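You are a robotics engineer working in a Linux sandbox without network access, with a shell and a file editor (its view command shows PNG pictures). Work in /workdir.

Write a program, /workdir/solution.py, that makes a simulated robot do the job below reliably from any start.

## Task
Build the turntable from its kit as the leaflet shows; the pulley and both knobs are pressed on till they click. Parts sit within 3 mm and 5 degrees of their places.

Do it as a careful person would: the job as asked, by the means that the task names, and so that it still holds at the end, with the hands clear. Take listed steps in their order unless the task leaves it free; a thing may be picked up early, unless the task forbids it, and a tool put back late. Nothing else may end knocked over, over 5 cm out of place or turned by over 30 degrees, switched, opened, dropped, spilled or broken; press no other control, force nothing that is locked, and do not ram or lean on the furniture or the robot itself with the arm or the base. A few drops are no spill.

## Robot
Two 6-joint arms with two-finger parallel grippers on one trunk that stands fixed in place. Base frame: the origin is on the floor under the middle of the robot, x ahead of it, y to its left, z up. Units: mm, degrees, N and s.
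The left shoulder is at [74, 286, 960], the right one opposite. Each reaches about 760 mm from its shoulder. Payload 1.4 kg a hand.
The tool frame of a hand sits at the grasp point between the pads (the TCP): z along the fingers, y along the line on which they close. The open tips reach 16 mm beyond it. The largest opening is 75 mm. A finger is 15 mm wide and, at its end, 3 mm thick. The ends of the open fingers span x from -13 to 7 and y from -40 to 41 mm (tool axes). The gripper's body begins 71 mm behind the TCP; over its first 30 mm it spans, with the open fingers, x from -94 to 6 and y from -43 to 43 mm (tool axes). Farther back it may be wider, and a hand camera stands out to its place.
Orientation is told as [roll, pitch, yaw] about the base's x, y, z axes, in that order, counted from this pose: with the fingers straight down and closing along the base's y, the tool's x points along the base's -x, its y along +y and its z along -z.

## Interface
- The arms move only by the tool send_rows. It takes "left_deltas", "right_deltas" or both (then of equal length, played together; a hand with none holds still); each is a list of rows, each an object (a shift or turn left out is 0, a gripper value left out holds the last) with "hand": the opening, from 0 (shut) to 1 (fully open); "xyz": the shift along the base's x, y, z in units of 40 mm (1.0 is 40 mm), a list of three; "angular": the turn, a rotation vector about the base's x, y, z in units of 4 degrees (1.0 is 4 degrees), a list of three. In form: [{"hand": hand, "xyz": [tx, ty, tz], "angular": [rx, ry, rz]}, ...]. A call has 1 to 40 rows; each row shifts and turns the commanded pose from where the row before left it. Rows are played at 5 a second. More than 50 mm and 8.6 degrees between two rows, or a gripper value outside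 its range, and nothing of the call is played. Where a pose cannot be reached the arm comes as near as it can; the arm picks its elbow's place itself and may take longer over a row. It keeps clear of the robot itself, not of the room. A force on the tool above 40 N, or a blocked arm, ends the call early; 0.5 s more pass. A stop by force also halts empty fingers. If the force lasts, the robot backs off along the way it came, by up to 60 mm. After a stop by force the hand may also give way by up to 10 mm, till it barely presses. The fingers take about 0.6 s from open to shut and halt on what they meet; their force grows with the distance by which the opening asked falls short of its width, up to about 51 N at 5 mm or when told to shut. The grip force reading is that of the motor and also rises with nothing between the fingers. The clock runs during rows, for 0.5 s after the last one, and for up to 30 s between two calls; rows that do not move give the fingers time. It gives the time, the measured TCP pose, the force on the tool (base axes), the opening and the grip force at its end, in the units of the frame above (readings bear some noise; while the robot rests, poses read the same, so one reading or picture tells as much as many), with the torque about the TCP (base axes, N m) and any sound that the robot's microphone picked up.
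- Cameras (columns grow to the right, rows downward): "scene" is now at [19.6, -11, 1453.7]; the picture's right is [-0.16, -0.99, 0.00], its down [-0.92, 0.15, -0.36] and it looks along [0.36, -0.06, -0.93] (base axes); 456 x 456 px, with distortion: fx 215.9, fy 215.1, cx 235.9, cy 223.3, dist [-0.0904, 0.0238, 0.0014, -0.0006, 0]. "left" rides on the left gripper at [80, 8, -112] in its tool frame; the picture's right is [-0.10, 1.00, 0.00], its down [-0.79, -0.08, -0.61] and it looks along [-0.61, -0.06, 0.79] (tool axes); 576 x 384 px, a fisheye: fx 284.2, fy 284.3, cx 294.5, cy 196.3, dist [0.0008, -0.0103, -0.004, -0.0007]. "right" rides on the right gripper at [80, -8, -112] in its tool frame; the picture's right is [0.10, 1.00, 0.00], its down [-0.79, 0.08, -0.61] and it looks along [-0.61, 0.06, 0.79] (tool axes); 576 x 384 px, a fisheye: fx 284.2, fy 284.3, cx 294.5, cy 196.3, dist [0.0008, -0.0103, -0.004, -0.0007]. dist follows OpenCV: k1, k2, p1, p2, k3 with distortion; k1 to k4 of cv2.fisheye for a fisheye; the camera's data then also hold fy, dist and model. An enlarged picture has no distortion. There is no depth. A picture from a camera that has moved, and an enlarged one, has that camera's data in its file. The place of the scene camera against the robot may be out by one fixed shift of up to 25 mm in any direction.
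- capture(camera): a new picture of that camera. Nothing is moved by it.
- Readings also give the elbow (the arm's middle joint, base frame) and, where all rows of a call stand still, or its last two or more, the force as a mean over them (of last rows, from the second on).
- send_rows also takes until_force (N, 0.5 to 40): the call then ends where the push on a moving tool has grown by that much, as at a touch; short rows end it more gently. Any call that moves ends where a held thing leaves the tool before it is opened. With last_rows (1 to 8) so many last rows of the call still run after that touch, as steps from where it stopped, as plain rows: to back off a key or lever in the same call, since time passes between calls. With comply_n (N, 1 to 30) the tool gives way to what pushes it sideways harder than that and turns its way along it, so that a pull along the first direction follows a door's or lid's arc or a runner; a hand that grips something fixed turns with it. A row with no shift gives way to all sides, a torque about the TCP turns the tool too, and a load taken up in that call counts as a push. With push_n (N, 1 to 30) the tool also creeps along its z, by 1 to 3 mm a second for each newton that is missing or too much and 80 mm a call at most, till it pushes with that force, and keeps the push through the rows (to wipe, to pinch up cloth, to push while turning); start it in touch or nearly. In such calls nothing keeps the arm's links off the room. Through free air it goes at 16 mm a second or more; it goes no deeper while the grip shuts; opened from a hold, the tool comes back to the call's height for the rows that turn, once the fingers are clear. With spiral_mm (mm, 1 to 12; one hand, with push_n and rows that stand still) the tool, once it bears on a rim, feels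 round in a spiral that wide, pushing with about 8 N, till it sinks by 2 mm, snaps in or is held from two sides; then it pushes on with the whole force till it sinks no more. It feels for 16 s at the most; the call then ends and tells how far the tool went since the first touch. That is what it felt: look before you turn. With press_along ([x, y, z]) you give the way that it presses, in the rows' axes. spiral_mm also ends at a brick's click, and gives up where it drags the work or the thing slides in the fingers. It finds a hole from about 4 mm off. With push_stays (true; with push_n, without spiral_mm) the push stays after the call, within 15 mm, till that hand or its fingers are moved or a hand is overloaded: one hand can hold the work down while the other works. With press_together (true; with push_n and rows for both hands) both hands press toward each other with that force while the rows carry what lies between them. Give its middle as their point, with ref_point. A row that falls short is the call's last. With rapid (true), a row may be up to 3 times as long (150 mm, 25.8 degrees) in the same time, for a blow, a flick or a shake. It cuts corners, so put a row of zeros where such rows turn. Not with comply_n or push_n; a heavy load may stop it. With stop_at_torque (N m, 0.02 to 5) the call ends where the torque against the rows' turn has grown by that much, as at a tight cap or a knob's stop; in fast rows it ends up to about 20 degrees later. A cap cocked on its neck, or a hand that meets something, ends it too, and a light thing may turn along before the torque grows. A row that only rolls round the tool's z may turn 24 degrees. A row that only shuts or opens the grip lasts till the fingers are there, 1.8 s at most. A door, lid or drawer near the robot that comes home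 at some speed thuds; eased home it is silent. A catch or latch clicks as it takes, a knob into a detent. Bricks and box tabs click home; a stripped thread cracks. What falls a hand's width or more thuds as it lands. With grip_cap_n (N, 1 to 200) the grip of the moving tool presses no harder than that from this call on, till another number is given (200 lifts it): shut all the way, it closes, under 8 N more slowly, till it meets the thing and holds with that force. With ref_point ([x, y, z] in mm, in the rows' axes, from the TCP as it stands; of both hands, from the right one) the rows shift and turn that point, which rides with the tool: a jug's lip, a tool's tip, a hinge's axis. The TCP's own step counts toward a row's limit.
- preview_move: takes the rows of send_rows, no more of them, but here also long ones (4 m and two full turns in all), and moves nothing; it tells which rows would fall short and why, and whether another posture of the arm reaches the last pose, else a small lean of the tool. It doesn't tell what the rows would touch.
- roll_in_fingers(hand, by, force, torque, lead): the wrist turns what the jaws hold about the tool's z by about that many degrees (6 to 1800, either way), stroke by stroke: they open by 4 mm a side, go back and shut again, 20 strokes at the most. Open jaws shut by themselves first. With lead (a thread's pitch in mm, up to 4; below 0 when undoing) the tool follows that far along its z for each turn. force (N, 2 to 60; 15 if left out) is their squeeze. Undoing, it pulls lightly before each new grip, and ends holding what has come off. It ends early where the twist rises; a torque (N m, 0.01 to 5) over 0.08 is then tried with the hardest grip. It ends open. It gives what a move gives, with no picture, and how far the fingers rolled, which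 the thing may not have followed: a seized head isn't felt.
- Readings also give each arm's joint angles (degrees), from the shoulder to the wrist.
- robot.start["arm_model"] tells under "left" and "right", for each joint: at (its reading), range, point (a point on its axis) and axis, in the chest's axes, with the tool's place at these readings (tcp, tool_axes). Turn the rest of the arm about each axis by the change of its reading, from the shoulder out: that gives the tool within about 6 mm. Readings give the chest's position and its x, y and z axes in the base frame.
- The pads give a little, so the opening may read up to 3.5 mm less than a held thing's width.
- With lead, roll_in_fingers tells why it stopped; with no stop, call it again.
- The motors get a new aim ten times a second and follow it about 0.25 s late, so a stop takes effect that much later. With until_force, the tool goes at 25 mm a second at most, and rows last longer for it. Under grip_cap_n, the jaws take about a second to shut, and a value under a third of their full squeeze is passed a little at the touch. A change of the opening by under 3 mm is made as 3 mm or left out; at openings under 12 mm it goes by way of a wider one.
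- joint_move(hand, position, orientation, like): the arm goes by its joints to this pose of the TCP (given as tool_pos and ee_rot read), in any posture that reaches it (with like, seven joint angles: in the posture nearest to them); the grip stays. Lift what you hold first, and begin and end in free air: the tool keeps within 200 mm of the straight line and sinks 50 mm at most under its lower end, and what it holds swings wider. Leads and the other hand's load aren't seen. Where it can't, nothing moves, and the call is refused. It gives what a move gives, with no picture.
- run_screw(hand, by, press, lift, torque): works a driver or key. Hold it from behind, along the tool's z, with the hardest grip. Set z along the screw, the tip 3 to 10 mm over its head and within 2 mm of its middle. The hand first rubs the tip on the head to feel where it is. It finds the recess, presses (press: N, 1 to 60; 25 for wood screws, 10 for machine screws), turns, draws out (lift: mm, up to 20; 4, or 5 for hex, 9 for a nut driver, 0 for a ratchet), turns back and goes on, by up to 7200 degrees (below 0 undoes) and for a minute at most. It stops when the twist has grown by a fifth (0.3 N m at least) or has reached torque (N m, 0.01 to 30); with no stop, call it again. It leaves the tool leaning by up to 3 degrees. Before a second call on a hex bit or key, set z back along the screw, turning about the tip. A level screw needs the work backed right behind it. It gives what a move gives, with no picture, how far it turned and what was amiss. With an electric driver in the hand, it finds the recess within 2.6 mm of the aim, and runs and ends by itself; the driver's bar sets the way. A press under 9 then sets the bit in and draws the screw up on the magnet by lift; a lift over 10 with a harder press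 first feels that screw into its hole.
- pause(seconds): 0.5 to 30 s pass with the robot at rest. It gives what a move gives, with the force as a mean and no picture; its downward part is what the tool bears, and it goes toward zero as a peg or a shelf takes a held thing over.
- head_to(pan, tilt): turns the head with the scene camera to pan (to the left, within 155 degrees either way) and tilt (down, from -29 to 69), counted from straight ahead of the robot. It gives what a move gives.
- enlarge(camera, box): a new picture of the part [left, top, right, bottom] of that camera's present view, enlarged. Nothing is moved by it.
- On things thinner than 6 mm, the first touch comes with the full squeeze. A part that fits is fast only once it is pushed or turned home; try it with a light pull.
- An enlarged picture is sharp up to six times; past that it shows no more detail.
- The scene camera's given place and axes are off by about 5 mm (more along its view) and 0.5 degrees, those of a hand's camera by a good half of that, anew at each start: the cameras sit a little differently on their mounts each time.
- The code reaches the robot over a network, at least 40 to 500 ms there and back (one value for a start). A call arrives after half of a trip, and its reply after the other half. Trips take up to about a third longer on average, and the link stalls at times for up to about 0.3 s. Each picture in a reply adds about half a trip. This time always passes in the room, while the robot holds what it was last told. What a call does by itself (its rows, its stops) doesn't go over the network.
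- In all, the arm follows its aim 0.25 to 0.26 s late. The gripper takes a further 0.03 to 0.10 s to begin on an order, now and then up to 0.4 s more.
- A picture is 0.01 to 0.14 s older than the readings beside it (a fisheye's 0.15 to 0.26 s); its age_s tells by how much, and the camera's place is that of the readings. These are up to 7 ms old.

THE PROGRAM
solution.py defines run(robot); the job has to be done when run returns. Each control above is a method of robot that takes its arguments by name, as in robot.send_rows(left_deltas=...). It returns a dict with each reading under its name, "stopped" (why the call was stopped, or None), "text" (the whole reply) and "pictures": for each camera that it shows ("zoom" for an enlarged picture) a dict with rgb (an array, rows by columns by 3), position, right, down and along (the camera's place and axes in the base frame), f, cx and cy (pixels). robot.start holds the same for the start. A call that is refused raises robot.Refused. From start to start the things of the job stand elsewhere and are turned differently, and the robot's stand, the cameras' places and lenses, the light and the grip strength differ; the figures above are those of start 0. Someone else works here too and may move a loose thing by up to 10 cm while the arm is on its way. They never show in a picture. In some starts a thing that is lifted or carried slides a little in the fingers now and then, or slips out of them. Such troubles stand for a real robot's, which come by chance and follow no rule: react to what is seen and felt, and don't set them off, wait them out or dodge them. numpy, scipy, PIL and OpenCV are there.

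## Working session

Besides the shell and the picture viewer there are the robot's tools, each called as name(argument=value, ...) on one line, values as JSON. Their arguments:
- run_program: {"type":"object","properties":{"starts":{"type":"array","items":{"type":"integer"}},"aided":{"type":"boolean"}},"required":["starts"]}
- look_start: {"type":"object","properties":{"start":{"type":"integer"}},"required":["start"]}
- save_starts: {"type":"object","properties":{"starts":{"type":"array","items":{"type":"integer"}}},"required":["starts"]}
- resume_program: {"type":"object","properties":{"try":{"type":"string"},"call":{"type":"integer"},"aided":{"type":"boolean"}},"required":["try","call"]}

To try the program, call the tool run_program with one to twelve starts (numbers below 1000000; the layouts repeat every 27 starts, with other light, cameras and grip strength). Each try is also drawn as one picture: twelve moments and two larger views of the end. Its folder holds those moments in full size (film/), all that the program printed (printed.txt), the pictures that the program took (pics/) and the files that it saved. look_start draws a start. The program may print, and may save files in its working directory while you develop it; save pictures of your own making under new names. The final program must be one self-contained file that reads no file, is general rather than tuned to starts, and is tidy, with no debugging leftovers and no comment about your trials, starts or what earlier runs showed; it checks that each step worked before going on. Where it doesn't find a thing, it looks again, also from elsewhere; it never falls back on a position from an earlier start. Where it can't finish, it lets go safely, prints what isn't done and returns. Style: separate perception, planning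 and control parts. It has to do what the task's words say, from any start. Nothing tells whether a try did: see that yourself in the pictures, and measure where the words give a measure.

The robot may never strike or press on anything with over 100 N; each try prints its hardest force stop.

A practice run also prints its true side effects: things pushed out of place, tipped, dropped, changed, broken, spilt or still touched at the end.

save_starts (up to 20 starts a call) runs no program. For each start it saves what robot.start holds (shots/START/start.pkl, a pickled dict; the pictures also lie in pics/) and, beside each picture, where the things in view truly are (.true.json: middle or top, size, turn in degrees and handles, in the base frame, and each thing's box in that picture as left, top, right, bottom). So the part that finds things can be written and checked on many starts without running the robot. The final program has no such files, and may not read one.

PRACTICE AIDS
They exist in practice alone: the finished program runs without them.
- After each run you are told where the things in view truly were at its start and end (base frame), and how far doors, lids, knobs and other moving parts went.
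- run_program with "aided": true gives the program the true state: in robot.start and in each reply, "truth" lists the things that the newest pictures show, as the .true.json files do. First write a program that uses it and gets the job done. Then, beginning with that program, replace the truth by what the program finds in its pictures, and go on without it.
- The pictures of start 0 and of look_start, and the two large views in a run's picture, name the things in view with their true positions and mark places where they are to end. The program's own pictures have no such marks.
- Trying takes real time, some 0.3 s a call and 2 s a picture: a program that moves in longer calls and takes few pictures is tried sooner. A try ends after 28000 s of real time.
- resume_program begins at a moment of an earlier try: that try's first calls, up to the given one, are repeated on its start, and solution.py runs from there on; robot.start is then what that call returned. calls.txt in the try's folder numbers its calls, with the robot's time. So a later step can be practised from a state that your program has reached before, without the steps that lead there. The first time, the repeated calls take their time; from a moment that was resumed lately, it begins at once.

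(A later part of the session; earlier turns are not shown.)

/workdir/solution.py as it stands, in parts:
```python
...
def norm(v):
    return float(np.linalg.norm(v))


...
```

run_program(starts=[175,176,177,178,179,180,181,182,183,184,185,186])

```text
start 175: the program ran to its end; ended at 1342 s after 737 calls; force stops 0; side effects: none; picture: runs/036_start175/film.png
truly, at the start (base frame, mm): turntable plinth middle [463.0, -11.0, 797.0], turned -87.0 degrees; brass bearing middle [251.0, 103.0, 774.0], turned -117.0 degrees; steel spindle middle [377.0, -209.0, 770.0], turned -78.0 degrees; spoked platter middle [345.0, 300.0, 766.0], turned -90.0 degrees; cork mat middle [628.0, 308.0, 766.0], turned 75.0 degrees; record weight middle [269.0, -421.0, 772.0], turned -177.0 degrees; blue motor middle [347.0, -477.0, 766.0], turned -4.0 degrees; idler wheel middle [612.0, -344.0, 764.0], turned 91.0 degrees; arm pillar middle [253.0, -156.0, 796.0], turned -14.0 degrees; arm rest middle [450.0, -270.0, 793.0], turned -90.0 degrees; tone arm middle [536.0, -303.0, 771.0], turned 0.0 degrees; counterweight ring middle [293.0, -79.0, 766.0], turned -99.0 degrees; brass pulley middle [246.0, -296.0, 767.0], turned 117.0 degrees; cream knob middle [381.0, -364.0, 767.0], turned 156.0 degrees; cream knob middle [596.0, -263.0, 767.0], turned -68.0 degrees; turntable kit board middle [435.0, 0.0, 766.0], turned -90.0 degrees
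truly, at the end (base frame, mm): turntable plinth middle [463.0, -11.0, 797.0], turned -87.0 degrees; steel spindle middle [450.0, 23.0, 823.0], turned 59.0 degrees; spoked platter middle [449.0, 22.0, 822.0], turned -177.0 degrees; cork mat middle [450.0, 23.0, 836.0], turned 38.0 degrees; record weight middle [449.0, 22.0, 857.0], turned 146.0 degrees; blue motor middle [543.0, 103.0, 804.0], turned 34.0 degrees; idler wheel middle [517.0, 99.0, 822.0], turned 175.0 degrees; arm pillar middle [531.0, -115.0, 818.0], turned -80.0 degrees; arm rest middle [449.0, -120.0, 815.0], turned -86.0 degrees; tone arm middle [468.0, -125.0, 845.0], turned -87.0 degrees; counterweight ring middle [561.0, -112.0, 846.0], turned 155.0 degrees; brass pulley middle [543.0, 103.0, 823.0], turned 49.0 degrees; cream knob middle [365.0, 112.0, 809.0], turned -11.0 degrees; cream knob middle [375.0, -88.0, 809.0], turned 64.0 degrees
bearing: fitted
motor: fitted
spindle: fitted
pulley: fitted
tone knob: fitted
volume knob: fitted
idler: fitted
platter: fitted
mat: fitted
rest: fitted
pillar: fitted
tone arm: the tone arm isn't where it was seen
tone arm: fitted
weight: fitted
ring: fitted
The turntable is built.

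start 176: the program ran to its end; ended at 1170 s after 709 calls; force stops 0; side effects: none; picture: runs/036_start176/film.png
truly, at the start (base frame, mm): turntable plinth middle [533.0, 43.0, 797.0], turned 100.0 degrees; brass bearing middle [436.0, -231.0, 774.0], turned -67.0 degrees; steel spindle middle [348.0, -65.0, 793.0], turned -52.0 degrees; spoked platter middle [419.0, 424.0, 766.0], turned -153.0 degrees; cork mat middle [648.0, 345.0, 766.0], turned -163.0 degrees; record weight middle [319.0, -316.0, 772.0], turned -150.0 degrees; blue motor middle [301.0, 22.0, 782.0], turned 148.0 degrees; idler wheel middle [300.0, -146.0, 764.0], turned 99.0 degrees; arm pillar middle [659.0, -296.0, 796.0], turned -178.0 degrees; arm rest middle [500.0, -220.0, 793.0], turned -90.0 degrees; tone arm middle [586.0, -253.0, 771.0], turned 0.0 degrees; counterweight ring middle [364.0, -255.0, 766.0], turned -10.0 degrees; brass pulley middle [331.0, -25.0, 767.0], turned -91.0 degrees; cream knob middle [459.0, -398.0, 763.0], turned -151.0 degrees; cream knob middle [660.0, -236.0, 767.0], turned -96.0 degrees; turntable kit board middle [485.0, 50.0, 766.0], turned -90.0 degrees
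truly, at the end (base frame, mm): turntable plinth middle [533.0, 43.0, 797.0], turned 100.0 degrees; steel spindle middle [552.0, 12.0, 823.0], turned -20.0 degrees; spoked platter middle [552.0, 12.0, 822.0], turned -170.0 degrees; cork mat middle [552.0, 12.0, 836.0], turned 157.0 degrees; record weight middle [551.0, 12.0, 857.0], turned -60.0 degrees; blue motor middle [468.0, -79.0, 804.0], turned 118.0 degrees; idler wheel middle [492.0, -72.0, 822.0], turned 40.0 degrees; arm pillar middle [454.0, 139.0, 818.0], turned -138.0 degrees; arm rest middle [535.0, 154.0, 815.0], turned -80.0 degrees; tone arm middle [515.0, 156.0, 845.0], turned 100.0 degrees; counterweight ring middle [423.0, 134.0, 846.0], turned -125.0 degrees; brass pulley middle [468.0, -79.0, 823.0], turned -71.0 degrees; cream knob middle [646.0, -67.0, 809.0], turned -25.0 degrees; cream knob middle [612.0, 130.0, 809.0], turned -47.0 degrees
bearing: fitted
motor: fitted
spindle: fitted
pulley: fitted
tone knob: fitted
volume knob: fitted
idler: fitted
platter: fitted
mat: fitted
rest: fitted
pillar: fitted
tone arm: fitted
weight: fitted
ring: fitted
The turntable is built.

start 177: the program ran to its end; ended at 806 s after 621 calls; force stops 0; side effects: none; picture: runs/036_start177/film.png
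truly, at the start (base frame, mm): turntable plinth middle [465.0, -50.0, 797.0], turned -90.0 degrees; brass bearing middle [538.0, -431.0, 774.0], turned -179.0 degrees; steel spindle middle [524.0, -231.0, 793.0], turned 5.0 degrees; spoked platter middle [395.0, 250.0, 766.0], turned -90.0 degrees; cork mat middle [637.0, 281.0, 766.0], turned -89.0 degrees; record weight middle [370.0, -417.0, 772.0], turned -92.0 degrees; blue motor middle [425.0, -352.0, 782.0], turned -2.0 degrees; idler wheel middle [489.0, -383.0, 764.0], turned -12.0 degrees; arm pillar middle [626.0, -61.0, 796.0], turned -13.0 degrees; arm rest middle [500.0, -320.0, 793.0], turned -90.0 degrees; tone arm middle [586.0, -353.0, 771.0], turned 0.0 degrees; counterweight ring middle [306.0, -256.0, 766.0], turned 41.0 degrees; brass pulley middle [650.0, -243.0, 767.0], turned -175.0 degrees; cream knob middle [309.0, -388.0, 767.0], turned 20.0 degrees; cream knob middle [344.0, -480.0, 767.0], turned -29.0 degrees; turntable kit board middle [485.0, -50.0, 766.0], turned -90.0 degrees
truly, at the end (base frame, mm): turntable plinth middle [465.0, -50.0, 797.0], turned -90.0 degrees; steel spindle middle [453.0, -16.0, 823.0], turned 35.0 degrees; spoked platter middle [453.0, -16.0, 822.0], turned -90.0 degrees; cork mat middle [453.0, -16.0, 836.0], turned -129.0 degrees; record weight middle [453.0, -15.0, 857.0], turned -41.0 degrees; blue motor middle [550.0, 60.0, 804.0], turned 8.0 degrees; idler wheel middle [525.0, 57.0, 822.0], turned 38.0 degrees; arm pillar middle [527.0, -158.0, 818.0], turned -23.0 degrees; arm rest middle [445.0, -158.0, 815.0], turned -90.0 degrees; tone arm middle [465.0, -164.0, 845.0], turned -90.0 degrees; counterweight ring middle [559.0, -158.0,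 846.0], turned 11.0 degrees; brass pulley middle [550.0, 60.0, 823.0], turned -154.0 degrees; cream knob middle [373.0, -122.0, 809.0], turned 70.0 degrees; cream knob middle [373.0, 78.0, 809.0], turned 2.0 degrees
bearing: fitted
motor: fitted
spindle: fitted
pulley: fitted
tone knob: fitted
volume knob: fitted
idler: fitted
platter: fitted
mat: fitted
rest: fitted
pillar: fitted
tone arm: fitted
weight: fitted
ring: fitted
The turntable is built.

start 178: the program ran to its end; ended at 1601 s after 1027 calls; force stops 0; side effects: none; picture: runs/036_start178/film.png
truly, at the start (base frame, mm): turntable plinth middle [415.0, 50.0, 797.0], turned -90.0 degrees; brass bearing middle [342.0, -149.0, 774.0], turned -36.0 degrees; steel spindle middle [283.0, -275.0, 793.0], turned 140.0 degrees; spoked platter middle [345.0, 350.0, 766.0], turned -90.0 degrees; cork mat middle [578.0, 371.0, 766.0], turned -106.0 degrees; record weight middle [440.0, -312.0, 772.0], turned 76.0 degrees; blue motor middle [253.0, -44.0, 782.0], turned 108.0 degrees; idler wheel middle [384.0, -246.0, 764.0], turned 90.0 degrees; arm pillar middle [472.0, -177.0, 796.0], turned 87.0 degrees; arm rest middle [450.0, -220.0, 793.0], turned -90.0 degrees; tone arm middle [536.0, -253.0, 771.0], turned 0.0 degrees; counterweight ring middle [586.0, -306.0, 766.0], turned 100.0 degrees; brass pulley middle [590.0, -260.0, 767.0], turned -25.0 degrees; cream knob middle [314.0, -409.0, 762.0], turned 174.0 degrees; cream knob middle [593.0, -188.0, 767.0], turned -164.0 degrees; turntable kit board middle [435.0, 50.0, 766.0], turned -90.0 degrees
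truly, at the end (base frame, mm): turntable plinth middle [415.0, 50.0, 797.0], turned -90.0 degrees; steel spindle middle [402.0, 85.0, 823.0], turned 79.0 degrees; spoked platter middle [402.0, 85.0, 822.0], turned 180.0 degrees; cork mat middle [403.0, 86.0, 836.0], turned -119.0 degrees; record weight middle [403.0, 86.0, 857.0], turned 35.0 degrees; blue motor middle [500.0, 160.0, 804.0], turned 115.0 degrees; idler wheel middle [475.0, 157.0, 822.0], turned 151.0 degrees; arm pillar middle [477.0, -58.0, 818.0], turned 117.0 degrees; arm rest middle [395.0, -58.0, 815.0], turned -90.0 degrees; tone arm middle [414.0, -63.0, 845.0], turned -90.0 degrees; counterweight ring middle [508.0, -58.0, 846.0], turned 131.0 degrees; brass pulley middle [500.0, 160.0, 823.0], turned -5.0 degrees; cream knob middle [323.0, -22.0, 809.0], turned 113.0 degrees; cream knob middle [323.0, 178.0, 809.0], turned -146.0 degrees
bearing: the bearing slipped out of the fingers
bearing: fitted
motor: the left hand didn't get where it was to go
motor: fitted
spindle: fitted
pulley: fitted
tone knob: fitted
volume knob: the knob slipped out of the fingers
volume knob: the volume knob doesn't go home
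volume knob: fitted
idler: fitted
platter: fitted
mat: fitted
rest: fitted
pillar: fitted
tone arm: the tone arm slipped out of the fingers
tone arm: fitted
weight: fitted
ring: fitted
The turntable is built.

start 179: the program ran to its end; ended at 1306 s after 830 calls; force stops 0; side effects: none; picture: runs/036_start179/film.png
truly, at the start (base frame, mm): turntable plinth middle [495.0, 82.0, 797.0], turned 84.0 degrees; brass bearing middle [497.0, -231.0, 774.0], turned -132.0 degrees; steel spindle middle [581.0, -265.0, 793.0], turned 88.0 degrees; spoked platter middle [443.0, 408.0, 766.0], turned 172.0 degrees; cork mat middle [704.0, 400.0, 766.0], turned -176.0 degrees; record weight middle [367.0, -359.0, 772.0], turned -54.0 degrees; blue motor middle [673.0, -85.0, 782.0], turned -56.0 degrees; idler wheel middle [647.0, -394.0, 763.0], turned 81.0 degrees; arm pillar middle [395.0, -266.0, 796.0], turned 54.0 degrees; arm rest middle [550.0, -220.0, 793.0], turned -90.0 degrees; tone arm middle [636.0, -253.0, 771.0], turned 0.0 degrees; counterweight ring middle [358.0, -133.0, 766.0], turned 50.0 degrees; brass pulley middle [454.0, -162.0, 767.0], turned 103.0 degrees; cream knob middle [444.0, -354.0, 767.0], turned 37.0 degrees; cream knob middle [501.0, -285.0, 767.0], turned -30.0 degrees; turntable kit board middle [535.0, 50.0, 766.0], turned -90.0 degrees
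truly, at the end (base frame, mm): turntable plinth middle [495.0, 82.0, 797.0], turned 84.0 degrees; spoked platter middle [504.0, 47.0, 822.0], turned -96.0 degrees; cork mat middle [504.0, 47.0, 836.0], turned 148.0 degrees; record weight middle [503.0, 47.0, 857.0], turned 10.0 degrees; blue motor middle [400.0, -19.0, 804.0], turned -62.0 degrees; idler wheel middle [425.0, -19.0, 822.0], turned 149.0 degrees; arm pillar middle [444.0, 195.0, 818.0], turned 68.0 degrees; arm rest middle [526.0, 188.0, 815.0], turned -96.0 degrees; tone arm middle [508.0, 195.0, 845.0], turned 85.0 degrees; counterweight ring middle [413.0, 198.0, 846.0], turned 125.0 degrees; brass pulley middle [400.0, -19.0, 823.0], turned 48.0 degrees; cream knob middle [574.0, -54.0, 809.0], turned 41.0 degrees; cream knob middle [594.0, 145.0, 809.0], turned 24.0 degrees
bearing: the bearing isn't where it was seen
bearing: fitted
motor: fitted
spindle: fitted
pulley: fitted
tone knob: fitted
volume knob: fitted
idler: fitted
platter: fitted
mat: fitted
rest: fitted
pillar: fitted
tone arm: the tone arm slipped out of the fingers
tone arm: fitted
weight: fitted
ring: fitted
The turntable is built.

start 180: the program ran to its end; ended at 992 s after 663 calls; force stops 0; side effects: none; picture: runs/036_start180/film.png
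truly, at the start (base frame, mm): turntable plinth middle [465.0, -100.0, 797.0], turned -90.0 degrees; brass bearing middle [401.0, -444.0, 774.0], turned 60.0 degrees; steel spindle middle [373.0, -545.0, 784.0], turned 102.0 degrees; spoked platter middle [395.0, 200.0, 766.0], turned -90.0 degrees; cork mat middle [637.0, 192.0, 766.0], turned -43.0 degrees; record weight middle [308.0, -521.0, 772.0], turned 43.0 degrees; blue motor middle [384.0, -287.0, 782.0], turned 92.0 degrees; idler wheel middle [301.0, -276.0, 764.0], turned -25.0 degrees; arm pillar middle [719.0, -426.0, 764.0], turned -94.0 degrees; arm rest middle [500.0, -370.0, 793.0], turned -90.0 degrees; tone arm middle [586.0, -403.0, 771.0], turned 0.0 degrees; counterweight ring middle [471.0, -433.0, 766.0], turned -73.0 degrees; cream knob middle [453.0, -530.0, 767.0], turned -92.0 degrees; cream knob middle [409.0, -366.0, 767.0], turned -147.0 degrees; turntable kit board middle [485.0, -100.0, 766.0], turned -90.0 degrees
truly, at the end (base frame, mm): turntable plinth middle [465.0, -100.0, 797.0], turned -90.0 degrees; steel spindle middle [453.0, -65.0, 823.0], turned 168.0 degrees; spoked platter middle [452.0, -66.0, 822.0], turned -90.0 degrees; cork mat middle [453.0, -66.0, 836.0], turned -83.0 degrees; record weight middle [452.0, -66.0, 857.0], turned 103.0 degrees; blue motor middle [550.0, 10.0, 804.0], turned 102.0 degrees; idler wheel middle [525.0, 7.0, 822.0], turned -65.0 degrees; arm pillar middle [527.0, -208.0, 818.0], turned -57.0 degrees; arm rest middle [445.0, -208.0, 815.0], turned -90.0 degrees; tone arm middle [464.0, -214.0, 845.0], turned -90.0 degrees; counterweight ring middle [558.0, -208.0, 846.0], turned -94.0 degrees; brass pulley middle [550.0, 10.0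, 823.0], turned 114.0 degrees; cream knob middle [373.0, 28.0, 809.0], turned 9.0 degrees; cream knob middle [373.0, -172.0, 809.0], turned -177.0 degrees
bearing: fitted
motor: fitted
spindle: fitted
pulley: fitted
tone knob: fitted
volume knob: fitted
idler: fitted
platter: fitted
mat: fitted
rest: fitted
pillar: fitted
tone arm: fitted
weight: fitted
ring: fitted
The turntable is built.

start 181: the program ran to its end; ended at 1034 s after 800 calls; force stops 0; side effects: none; picture: runs/036_start181/film.png
truly, at the start (base frame, mm): turntable plinth middle [411.0, -40.0, 797.0], turned -90.0 degrees; brass bearing middle [246.0, -213.0, 774.0], turned 9.0 degrees; steel spindle middle [588.0, -383.0, 793.0], turned -50.0 degrees; spoked platter middle [340.0, 240.0, 766.0], turned 20.0 degrees; cork mat middle [573.0, 292.0, 766.0], turned -103.0 degrees; record weight middle [362.0, -399.0, 772.0], turned 119.0 degrees; blue motor middle [533.0, -527.0, 766.0], turned -9.0 degrees; idler wheel middle [588.0, -303.0, 764.0], turned 77.0 degrees; arm pillar middle [561.0, 29.0, 796.0], turned -97.0 degrees; arm rest middle [444.0, -311.0, 793.0], turned -90.0 degrees; tone arm middle [530.0, -344.0, 771.0], turned 0.0 degrees; counterweight ring middle [295.0, -419.0, 766.0], turned 155.0 degrees; cream knob middle [323.0, -473.0, 767.0], turned 35.0 degrees; cream knob middle [578.0, -196.0, 767.0], turned 18.0 degrees; turntable kit board middle [431.0, -41.0, 766.0], turned -90.0 degrees
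truly, at the end (base frame, mm): turntable plinth middle [412.0, -40.0, 797.0], turned -90.0 degrees; steel spindle middle [400.0, -5.0, 823.0], turned -1.0 degrees; spoked platter middle [400.0, -5.0, 822.0], turned -90.0 degrees; cork mat middle [399.0, -5.0, 836.0], turned -53.0 degrees; record weight middle [400.0, -4.0, 857.0], turned 179.0 degrees; blue motor middle [497.0, 69.0, 804.0], turned 85.0 degrees; idler wheel middle [472.0, 67.0, 822.0], turned 57.0 degrees; arm pillar middle [473.0, -148.0, 818.0], turned -117.0 degrees; arm rest middle [391.0, -148.0, 815.0], turned -90.0 degrees; tone arm middle [410.0, -154.0, 845.0], turned -90.0 degrees; counterweight ring middle [504.0, -148.0, 846.0], turned 113.0 degrees; brass pulley middle [497.0, 69.0, 823.0], turned 96.0 degrees; cream knob middle [321.0, 89.0, 809.0], turned 105.0 degrees; cream knob middle [319.0, -111.0, 809.0], turned 67.0 degrees
bearing: fitted
motor: fitted
spindle: fitted
pulley: fitted
tone knob: fitted
volume knob: fitted
idler: fitted
platter: fitted
mat: fitted
rest: fitted
pillar: fitted
tone arm: fitted
weight: fitted
ring: fitted
The turntable is built.

start 182: the program ran to its end; ended at 976 s after 715 calls; force stops 0; side effects: none; picture: runs/036_start182/film.png
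truly, at the start (base frame, mm): turntable plinth middle [483.0, 136.0, 797.0], turned -97.0 degrees; brass bearing middle [437.0, -222.0, 774.0], turned 156.0 degrees; steel spindle middle [394.0, -333.0, 793.0], turned 98.0 degrees; spoked platter middle [395.0, 400.0, 766.0], turned -90.0 degrees; cork mat middle [637.0, 438.0, 766.0], turned -58.0 degrees; record weight middle [355.0, -250.0, 772.0], turned -90.0 degrees; blue motor middle [486.0, -327.0, 782.0], turned 165.0 degrees; idler wheel middle [286.0, -216.0, 761.0], turned -96.0 degrees; arm pillar middle [365.0, -108.0, 796.0], turned -170.0 degrees; arm rest middle [500.0, -170.0, 793.0], turned -90.0 degrees; tone arm middle [586.0, -203.0, 771.0], turned 0.0 degrees; counterweight ring middle [289.0, -270.0, 763.0], turned 109.0 degrees; brass pulley middle [318.0, -360.0, 758.0], turned 175.0 degrees; cream knob middle [286.0, -105.0, 763.0], turned 129.0 degrees; cream knob middle [684.0, -195.0, 763.0], turned 176.0 degrees; turntable kit board middle [485.0, 100.0, 766.0], turned -90.0 degrees
truly, at the end (base frame, mm): turntable plinth middle [483.0, 136.0, 797.0], turned -97.0 degrees; spoked platter middle [476.0, 172.0, 822.0], turned 172.0 degrees; cork mat middle [476.0, 172.0, 836.0], turned -86.0 degrees; record weight middle [477.0, 172.0, 857.0], turned -44.0 degrees; blue motor middle [581.0, 234.0, 804.0], turned -142.0 degrees; idler wheel middle [556.0, 235.0, 822.0], turned 46.0 degrees; arm pillar middle [531.0, 21.0, 818.0], turned -138.0 degrees; arm rest middle [450.0, 32.0, 815.0], turned -98.0 degrees; tone arm middle [468.0, 24.0, 845.0], turned -98.0 degrees; counterweight ring middle [563.0, 17.0, 846.0], turned -127.0 degrees; brass pulley middle [581.0, 234.0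, 823.0], turned -113.0 degrees; cream knob middle [408.0, 275.0, 809.0], turned -152.0 degrees; cream knob middle [383.0, 77.0, 809.0], turned -152.0 degrees
bearing: fitted
motor: fitted
spindle: fitted
pulley: the pulley slipped out of the fingers
pulley: fitted
tone knob: fitted
volume knob: the knob isn't where it was seen
volume knob: fitted
idler: fitted
platter: fitted
mat: fitted
rest: fitted
pillar: fitted
tone arm: fitted
weight: fitted
ring: fitted
The turntable is built.

start 183: the program ran to its end; ended at 1110 s after 798 calls; force stops 0; side effects: none; picture: runs/036_start183/film.png
truly, at the start (base frame, mm): turntable plinth middle [392.0, 38.0, 797.0], turned -93.0 degrees; brass bearing middle [642.0, -158.0, 774.0], turned 150.0 degrees; steel spindle middle [331.0, -240.0, 770.0], turned -106.0 degrees; spoked platter middle [387.0, 369.0, 766.0], turned 178.0 degrees; cork mat middle [650.0, 302.0, 766.0], turned -120.0 degrees; record weight middle [496.0, -355.0, 772.0], turned 116.0 degrees; blue motor middle [359.0, -336.0, 782.0], turned 176.0 degrees; idler wheel middle [323.0, -445.0, 763.0], turned -30.0 degrees; arm pillar middle [631.0, -68.0, 796.0], turned -64.0 degrees; arm rest middle [500.0, -270.0, 793.0], turned -90.0 degrees; tone arm middle [586.0, -303.0, 771.0], turned 0.0 degrees; counterweight ring middle [561.0, -448.0, 762.0], turned 124.0 degrees; brass pulley middle [662.0, -309.0, 767.0], turned 3.0 degrees; cream knob middle [511.0, -145.0, 767.0], turned 100.0 degrees; cream knob middle [302.0, -161.0, 767.0], turned 165.0 degrees
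truly, at the end (base frame, mm): turntable plinth middle [392.0, 38.0, 797.0], turned -93.0 degrees; steel spindle middle [382.0, 73.0, 823.0], turned 6.0 degrees; spoked platter middle [382.0, 73.0, 822.0], turned 177.0 degrees; cork mat middle [382.0, 73.0, 836.0], turned -162.0 degrees; record weight middle [383.0, 73.0, 857.0], turned -85.0 degrees; blue motor middle [482.0, 144.0, 804.0], turned 153.0 degrees; idler wheel middle [457.0, 142.0, 822.0], turned 63.0 degrees; arm pillar middle [449.0, -72.0, 818.0], turned -55.0 degrees; arm rest middle [367.0, -68.0, 815.0], turned -93.0 degrees; tone arm middle [386.0, -75.0, 845.0], turned -92.0 degrees; counterweight ring middle [479.0, -73.0, 846.0], turned -172.0 degrees; brass pulley middle [482.0, 144.0, 823.0], turned -15.0 degrees; cream knob middle [297.0, -29.0, 809.0], turned 158.0 degrees; cream knob middle [306.0, 170.0, 809.0], turned -58.0 degrees
bearing: fitted
motor: fitted
spindle: fitted
pulley: fitted
tone knob: fitted
volume knob: fitted
idler: fitted
platter: fitted
mat: fitted
rest: fitted
pillar: fitted
tone arm: fitted
weight: the weight slipped out of the fingers
weight: the weight slipped out of the fingers
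weight: fitted
ring: fitted
The turntable is built.

start 184: the program ran to its end; ended at 866 s after 679 calls; force stops 0; side effects: none; picture: runs/036_start184/film.png
truly, at the start (base frame, mm): turntable plinth middle [412.0, -4.0, 797.0], turned -90.0 degrees; brass bearing middle [582.0, -273.0, 774.0], turned -88.0 degrees; steel spindle middle [277.0, -166.0, 770.0], turned -100.0 degrees; spoked platter middle [341.0, 296.0, 766.0], turned -90.0 degrees; cork mat middle [552.0, 317.0, 766.0], turned 148.0 degrees; record weight middle [281.0, -369.0, 772.0], turned 82.0 degrees; blue motor middle [385.0, -403.0, 782.0], turned -121.0 degrees; idler wheel middle [612.0, -354.0, 764.0], turned 117.0 degrees; arm pillar middle [561.0, -93.0, 796.0], turned 118.0 degrees; arm rest middle [449.0, -274.0, 793.0], turned -90.0 degrees; tone arm middle [535.0, -306.0, 771.0], turned 0.0 degrees; counterweight ring middle [565.0, -146.0, 766.0], turned 30.0 degrees; brass pulley middle [248.0, -260.0, 767.0], turned -165.0 degrees; cream knob middle [304.0, -428.0, 767.0], turned -43.0 degrees; cream knob middle [369.0, -334.0, 767.0], turned 145.0 degrees; turntable kit board middle [432.0, -4.0, 766.0], turned -90.0 degrees
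truly, at the end (base frame, mm): turntable plinth middle [412.0, -4.0, 797.0], turned -90.0 degrees; steel spindle middle [400.0, 31.0, 823.0], turned -71.0 degrees; spoked platter middle [399.0, 31.0, 822.0], turned 180.0 degrees; cork mat middle [400.0, 31.0, 836.0], turned 158.0 degrees; record weight middle [399.0, 31.0, 857.0], turned 152.0 degrees; blue motor middle [497.0, 106.0, 804.0], turned -141.0 degrees; idler wheel middle [471.0, 103.0, 822.0], turned -164.0 degrees; arm pillar middle [475.0, -112.0, 818.0], turned 118.0 degrees; arm rest middle [393.0, -112.0, 815.0], turned -90.0 degrees; tone arm middle [411.0, -118.0, 845.0], turned -90.0 degrees; counterweight ring middle [505.0, -111.0, 846.0], turned 20.0 degrees; brass pulley middle [497.0, 106.0, 823.0], turned -90.0 degrees; cream knob middle [321.0, -77.0, 809.0], turned 37.0 degrees; cream knob middle [320.0, 123.0, 809.0], turned 105.0 degrees
bearing: fitted
motor: fitted
spindle: the spindle isn't where it was seen
spindle: fitted
pulley: fitted
tone knob: fitted
volume knob: fitted
idler: fitted
platter: fitted
mat: fitted
rest: fitted
pillar: fitted
tone arm: fitted
weight: fitted
ring: fitted
The turntable is built.

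start 185: the program ran to its end; ended at 1006 s after 663 calls; force stops 0; side effects: none; picture: runs/036_start185/film.png
truly, at the start (base frame, mm): turntable plinth middle [455.0, 52.0, 797.0], turned -10.0 degrees; brass bearing middle [323.0, -423.0, 774.0], turned -130.0 degrees; steel spindle middle [456.0, -216.0, 793.0], turned 12.0 degrees; spoked platter middle [395.0, 300.0, 766.0], turned -90.0 degrees; cork mat middle [634.0, 329.0, 766.0], turned -14.0 degrees; record weight middle [447.0, -347.0, 772.0], turned -156.0 degrees; blue motor middle [313.0, -219.0, 782.0], turned -178.0 degrees; idler wheel middle [483.0, -153.0, 764.0], turned -30.0 degrees; arm pillar middle [439.0, -417.0, 796.0], turned 176.0 degrees; arm rest middle [500.0, -270.0, 793.0], turned -90.0 degrees; tone arm middle [586.0, -303.0, 771.0], turned 0.0 degrees; counterweight ring middle [335.0, -150.0, 766.0], turned -136.0 degrees; brass pulley middle [379.0, -434.0, 767.0], turned 130.0 degrees; cream knob middle [463.0, -285.0, 767.0], turned -98.0 degrees; cream knob middle [407.0, -159.0, 767.0], turned 118.0 degrees; turntable kit board middle [485.0, 0.0, 766.0], turned -90.0 degrees
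truly, at the end (base frame, mm): turntable plinth middle [455.0, 52.0, 797.0], turned -10.0 degrees; spoked platter middle [419.0, 45.0, 822.0], turned 170.0 degrees; cork mat middle [419.0, 46.0, 836.0], turned -56.0 degrees; record weight middle [419.0, 46.0, 857.0], turned -107.0 degrees; blue motor middle [362.0, 155.0, 804.0], turned -148.0 degrees; idler wheel middle [361.0, 130.0, 822.0], turned -9.0 degrees; arm pillar middle [572.0, 94.0, 818.0], turned 165.0 degrees; arm rest middle [558.0, 13.0, 815.0], turned -10.0 degrees; tone arm middle [568.0, 31.0, 845.0], turned -9.0 degrees; counterweight ring middle [578.0, 125.0, 846.0], turned 133.0 degrees; brass pulley middle [362.0, 155.0, 823.0], turned 165.0 degrees; cream knob middle [510.0, -51.0, 809.0], turned -88.0 degrees; cream knob middle [313.0, -16.0, 809.0], turned 157.0 degrees
bearing: fitted
motor: fitted
spindle: fitted
pulley: fitted
tone knob: fitted
volume knob: fitted
idler: fitted
platter: fitted
mat: the mat isn't where it was seen
mat: fitted
rest: fitted
pillar: fitted
tone arm: fitted
weight: fitted
ring: fitted
The turntable is built.

start 186: the program ran to its end; ended at 971 s after 766 calls; force stops 0; side effects: none; picture: runs/036_start186/film.png
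truly, at the start (base frame, mm): turntable plinth middle [515.0, 50.0, 797.0], turned -90.0 degrees; brass bearing middle [378.0, -375.0, 774.0], turned -137.0 degrees; steel spindle middle [369.0, -187.0, 793.0], turned -120.0 degrees; spoked platter middle [445.0, 350.0, 766.0], turned -90.0 degrees; cork mat middle [700.0, 382.0, 766.0], turned -140.0 degrees; record weight middle [339.0, -94.0, 771.0], turned 15.0 degrees; blue motor middle [486.0, -276.0, 782.0], turned 141.0 degrees; idler wheel middle [380.0, -285.0, 764.0], turned -150.0 degrees; arm pillar middle [371.0, -27.0, 796.0], turned -95.0 degrees; arm rest middle [550.0, -220.0, 793.0], turned -90.0 degrees; tone arm middle [636.0, -253.0, 771.0], turned 0.0 degrees; counterweight ring middle [430.0, -382.0, 766.0], turned -103.0 degrees; cream knob middle [556.0, -399.0, 763.0], turned -76.0 degrees; cream knob middle [466.0, -141.0, 767.0], turned 49.0 degrees; turntable kit board middle [535.0, 50.0, 766.0], turned -90.0 degrees
truly, at the end (base frame, mm): turntable plinth middle [515.0, 50.0, 797.0], turned -90.0 degrees; spoked platter middle [502.0, 85.0, 822.0], turned 0.0 degrees; cork mat middle [503.0, 84.0, 836.0], turned -179.0 degrees; record weight middle [503.0, 84.0, 857.0], turned 124.0 degrees; blue motor middle [600.0, 160.0, 804.0], turned -127.0 degrees; idler wheel middle [575.0, 157.0, 822.0], turned -80.0 degrees; arm pillar middle [577.0, -57.0, 818.0], turned -75.0 degrees; arm rest middle [495.0, -58.0, 815.0], turned -90.0 degrees; tone arm middle [514.0, -63.0, 845.0], turned -90.0 degrees; counterweight ring middle [608.0, -57.0, 846.0], turned -73.0 degrees; brass pulley middle [600.0, 160.0, 823.0], turned 148.0 degrees; cream knob middle [423.0, 178.0, 809.0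], turned 63.0 degrees; cream knob middle [423.0, -22.0, 809.0], turned 90.0 degrees
bearing: fitted
motor: the motor is no longer where it was
motor: fitted
spindle: fitted
pulley: fitted
tone knob: fitted
volume knob: fitted
idler: fitted
platter: fitted
mat: fitted
rest: fitted
pillar: fitted
tone arm: fitted
weight: fitted
ring: fitted
The turntable is built.
```

```bash
cd /workdir && grep -l "didn't get where" runs/0[23]*/printed.txt | tr '\n' ' '; echo; echo slips $(cat runs/036_*/printed.txt | grep -c slipped) in $(grep -l slipped runs/036_*/printed.txt | wc -l) runs; python - <<'EOF'
import numpy as np
N='platter mat weight motor idler pillar rest arm ring pulley knobA knobB'.split()
D={175:((463,-11,-87),(449,22,450,23,449,22,543,103,517,99,531,-115,449,-120,468,-125,561,-112,543,103,365,112,375,-88),(-86,-87)),
176:((533,43,100),(552,12,552,12,551,12,468,-79,492,-72,454,139,535,154,515,156,423,134,468,-79,646,-67,612,130),(100,100)),
177:((465,-50,-90),(453,-16,453,-16,453,-15,550,60,525,57,527,-158,445,-158,465,-164,559,-158,550,60,373,78,373,-122),(-90,-90)),
178:((415,50,-90),(402,85,403,86,403,86,500,160,475,157,477,-58,395,-58,414,-63,508,-58,500,160,323,178,323,-22),(-90,-90)),
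179:((495,82,84),(504,47,504,47,503,47,400,-19,425,-19,444,195,526,188,508,195,413,198,400,-19,574,-54,594,145),(84,85)),
180:((465,-100,-90),(452,-66,453,-66,452,-66,550,10,525,7,527,-208,445,-208,464,-214,558,-208,550,10,373,28,373,-172),(-90,-90)),
181:((412,-40,-90),(400,-5,399,-5,400,-4,497,69,472,67,473,-148,391,-148,410,-154,504,-148,497,69,321,89,319,-111),(-90,-90)),
182:((483,136,-97),(476,172,476,172,477,172,581,234,556,235,531,21,450,32,468,24,563,17,581,234,408,275,383,77),(-98,-98)),
183:((392,38,-93),(382,73,382,73,383,73,482,144,457,142,449,-72,367,-68,386,-75,479,-73,482,144,306,170,297,-29),(-93,-92)),
184:((412,-4,-90),(399,31,400,31,399,31,497,106,471,103,475,-112,393,-112,411,-118,505,-111,497,106,320,123,321,-77),(-90,-90)),
185:((455,52,-10),(419,45,419,46,419,46,362,155,361,130,572,94,558,13,568,31,578,125,362,155,313,-16,510,-51),(-10,-9)),
186:((515,50,-90),(502,85,503,84,503,84,600,160,575,157,577,-57,495,-58,514,-63,608,-57,600,160,423,178,423,-22),(-90,-90))}
L=[]
for (x,y,a),p,t in D.values():
    c,s=np.cos(np.radians(a)),np.sin(np.radians(a)); L.append((np.reshape(p,(-1,2))-(x,y))@np.array([[c,-s],[s,c]]))
L=np.array(L); M=np.median(L,0); E=np.linalg.norm(L-M,axis=-1)
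print({n:(tuple(m.round().astype(int).tolist()),round(float(e),1)) for n,m,e in zip(N,M,E.max(0))})
print('turn',max(abs(k-v[0][2]) for v in D.values() for k in v[2]))
EOF
grep -n -A18 "^BUILD_ORDER" solution.py | cut -c1-130; md5sum solution.py; sed -n 128,190p runs/036_start178/calls.txt | awk '{printf "%s:%s:%s ",$1,$2,substr($4,1,4)}'
```

```text
runs/020_start106/printed.txt runs/020_start79/printed.txt runs/023_start73/printed.txt runs/025_start97/printed.txt runs/026_start95/printed.txt runs/036_start178/printed.txt 
slips 7 in 4 runs
{'platter': ((-34, -13), 1.6), 'mat': ((-34, -12), 1.6), 'weight': ((-34, -12), 1.7), 'motor': ((-110, 85), 1.2), 'idler': ((-107, 60), 1.2), 'pillar': ((108, 62), 1.3), 'rest': ((108, -20), 1.6), 'arm': ((114, -1), 1.2), 'ring': ((108, 93), 2.1), 'pulley': ((-110, 85), 1.2), 'knobA': ((-128, -92), 1.4), 'knobB': ((72, -92), 1.4)}
turn 1
535:BUILD_ORDER = [
536-    Seat("bearing", "bearing", "plinth", CENTRE_HOLE, 22, 40),
537-    Seat("motor", "motor", "plinth", MOTOR_HOLE, 22, 40),
538-    Seat("spindle", "spindle", "bearing", (0, 0), 30.8, 52),
539-    Seat("pulley", "pulley", "motor", (0, 0), 55.8, 68, True),
540-    Seat("tone knob", "knob", "plinth", TONE_SHAFT, 41.7, 52, True),
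541-    Seat("volume knob", "knob", "plinth", VOLUME_SHAFT, 41.7, 52, True),
542-    Seat("idler", "idler", "plinth", IDLER_POST, 58, 76),
543-    Seat("platter", "platter", "spindle", (0, 0), 56, 99, passes="idler"),
544-    Seat("mat", "mat", "spindle", (0, 0), 70, 99),
545-    Seat("rest", "rest", "plinth", REST_HOLE, 22, 40),
546-    Seat("pillar", "pillar", "plinth", PILLAR_HOLE, 22, 40),
547-    Seat("tone arm", "tone arm", "pillar", (0, 0), 74, 96),
548-    Seat("weight", "weight", "spindle", (0, 0), 85, 99),
549-    Seat("ring", "ring", "tone arm", TAIL_PIN, 80.5, 98.3, rocks=True),
550-]
551-
552-LEAFLET_LEAN = pose(turn(Y, 25))
553-LEAFLET = Shape([block((4, 424), 0, 300, "paper", (2, 0), frame=LEAFLET_LEAN)])
9f3a73ac00c6428ee34fd4d52df32263  solution.py
128:224.9:send 129:226.7:send 130:235.7:send 131:237.1:send 132:237.5:capt 133:238.2:enla 134:241.0:send 135:241.3:capt 136:242.1:enla 137:244.1:send 138:244.4:capt 139:245.1:enla 140:246.5:send 141:246.8:capt 142:247.5:enla 143:249.3:send 144:251.3:send 145:251.6:capt 146:252.4:enla 147:261.3:send 148:261.6:capt 149:263.6:send 150:263.9:capt 151:265.7:send 152:266.0:capt 153:267.9:send 154:268.2:capt 155:270.1:send 156:270.4:capt 157:272.2:send 158:277.3:send 159:283.0:send 160:283.3:capt 161:285.2:send 162:285.5:capt 163:286.2:enla 164:288.6:send 165:288.9:capt 166:289.6:enla 167:291.8:send 168:292.1:capt 169:292.8:enla 170:294.5:send 171:296.2:send 172:298.4:send 173:298.7:capt 174:299.3:enla 175:305.9:send 176:312.2:send 177:313.4:head 178:313.7:capt 179:314.3:enla 180:314.8:enla 181:315.3:enla 182:315.7:enla 183:316.2:enla 184:316.7:enla 185:317.1:enla 186:317.6:enla 187:318.1:enla 188:318.5:enla 189:356.7:send 190:357.0:capt 
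```

View /workdir/runs/036_start178/film.png

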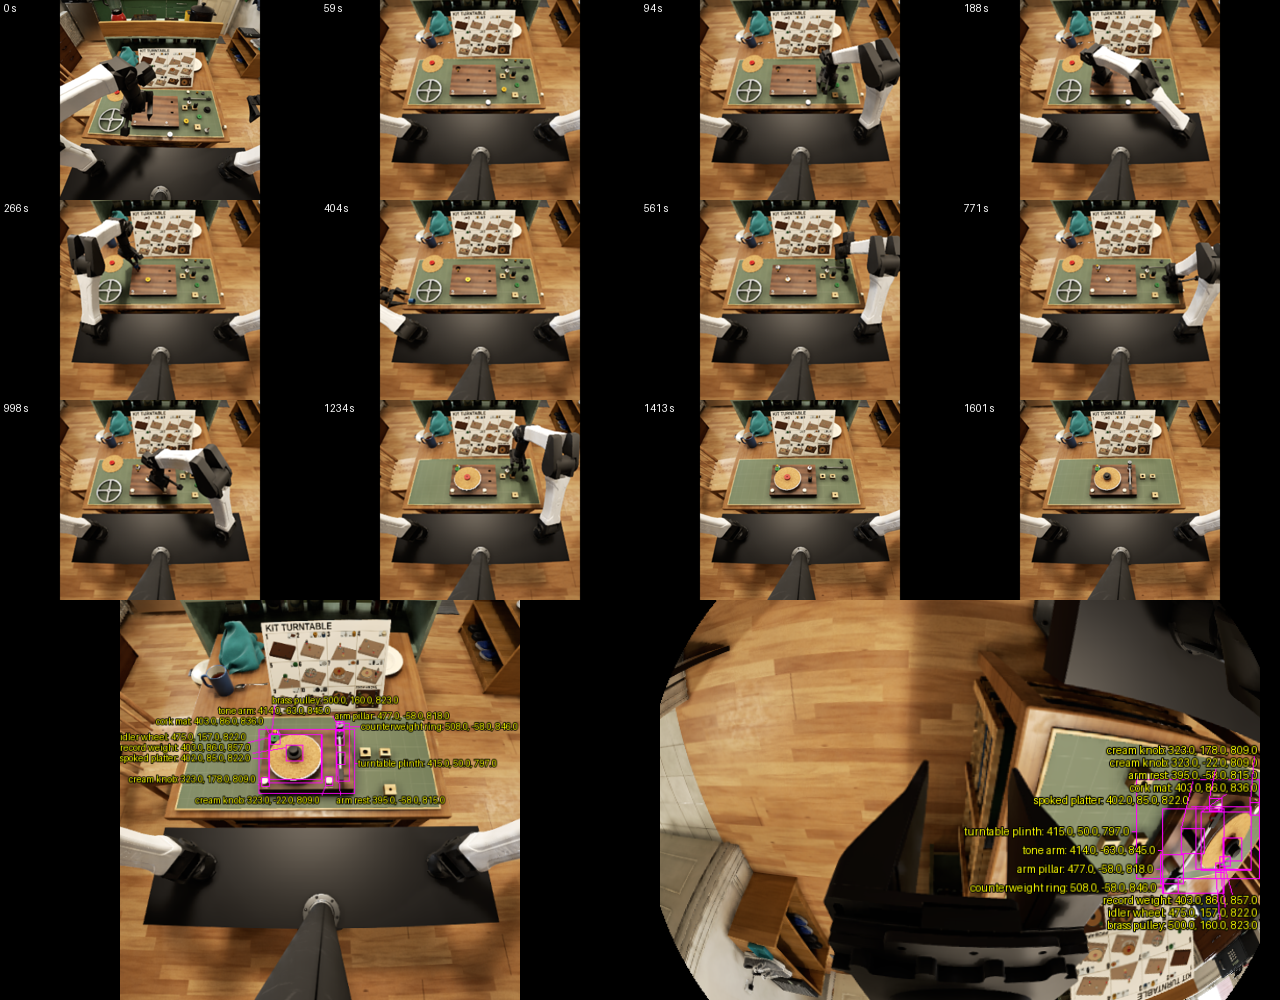

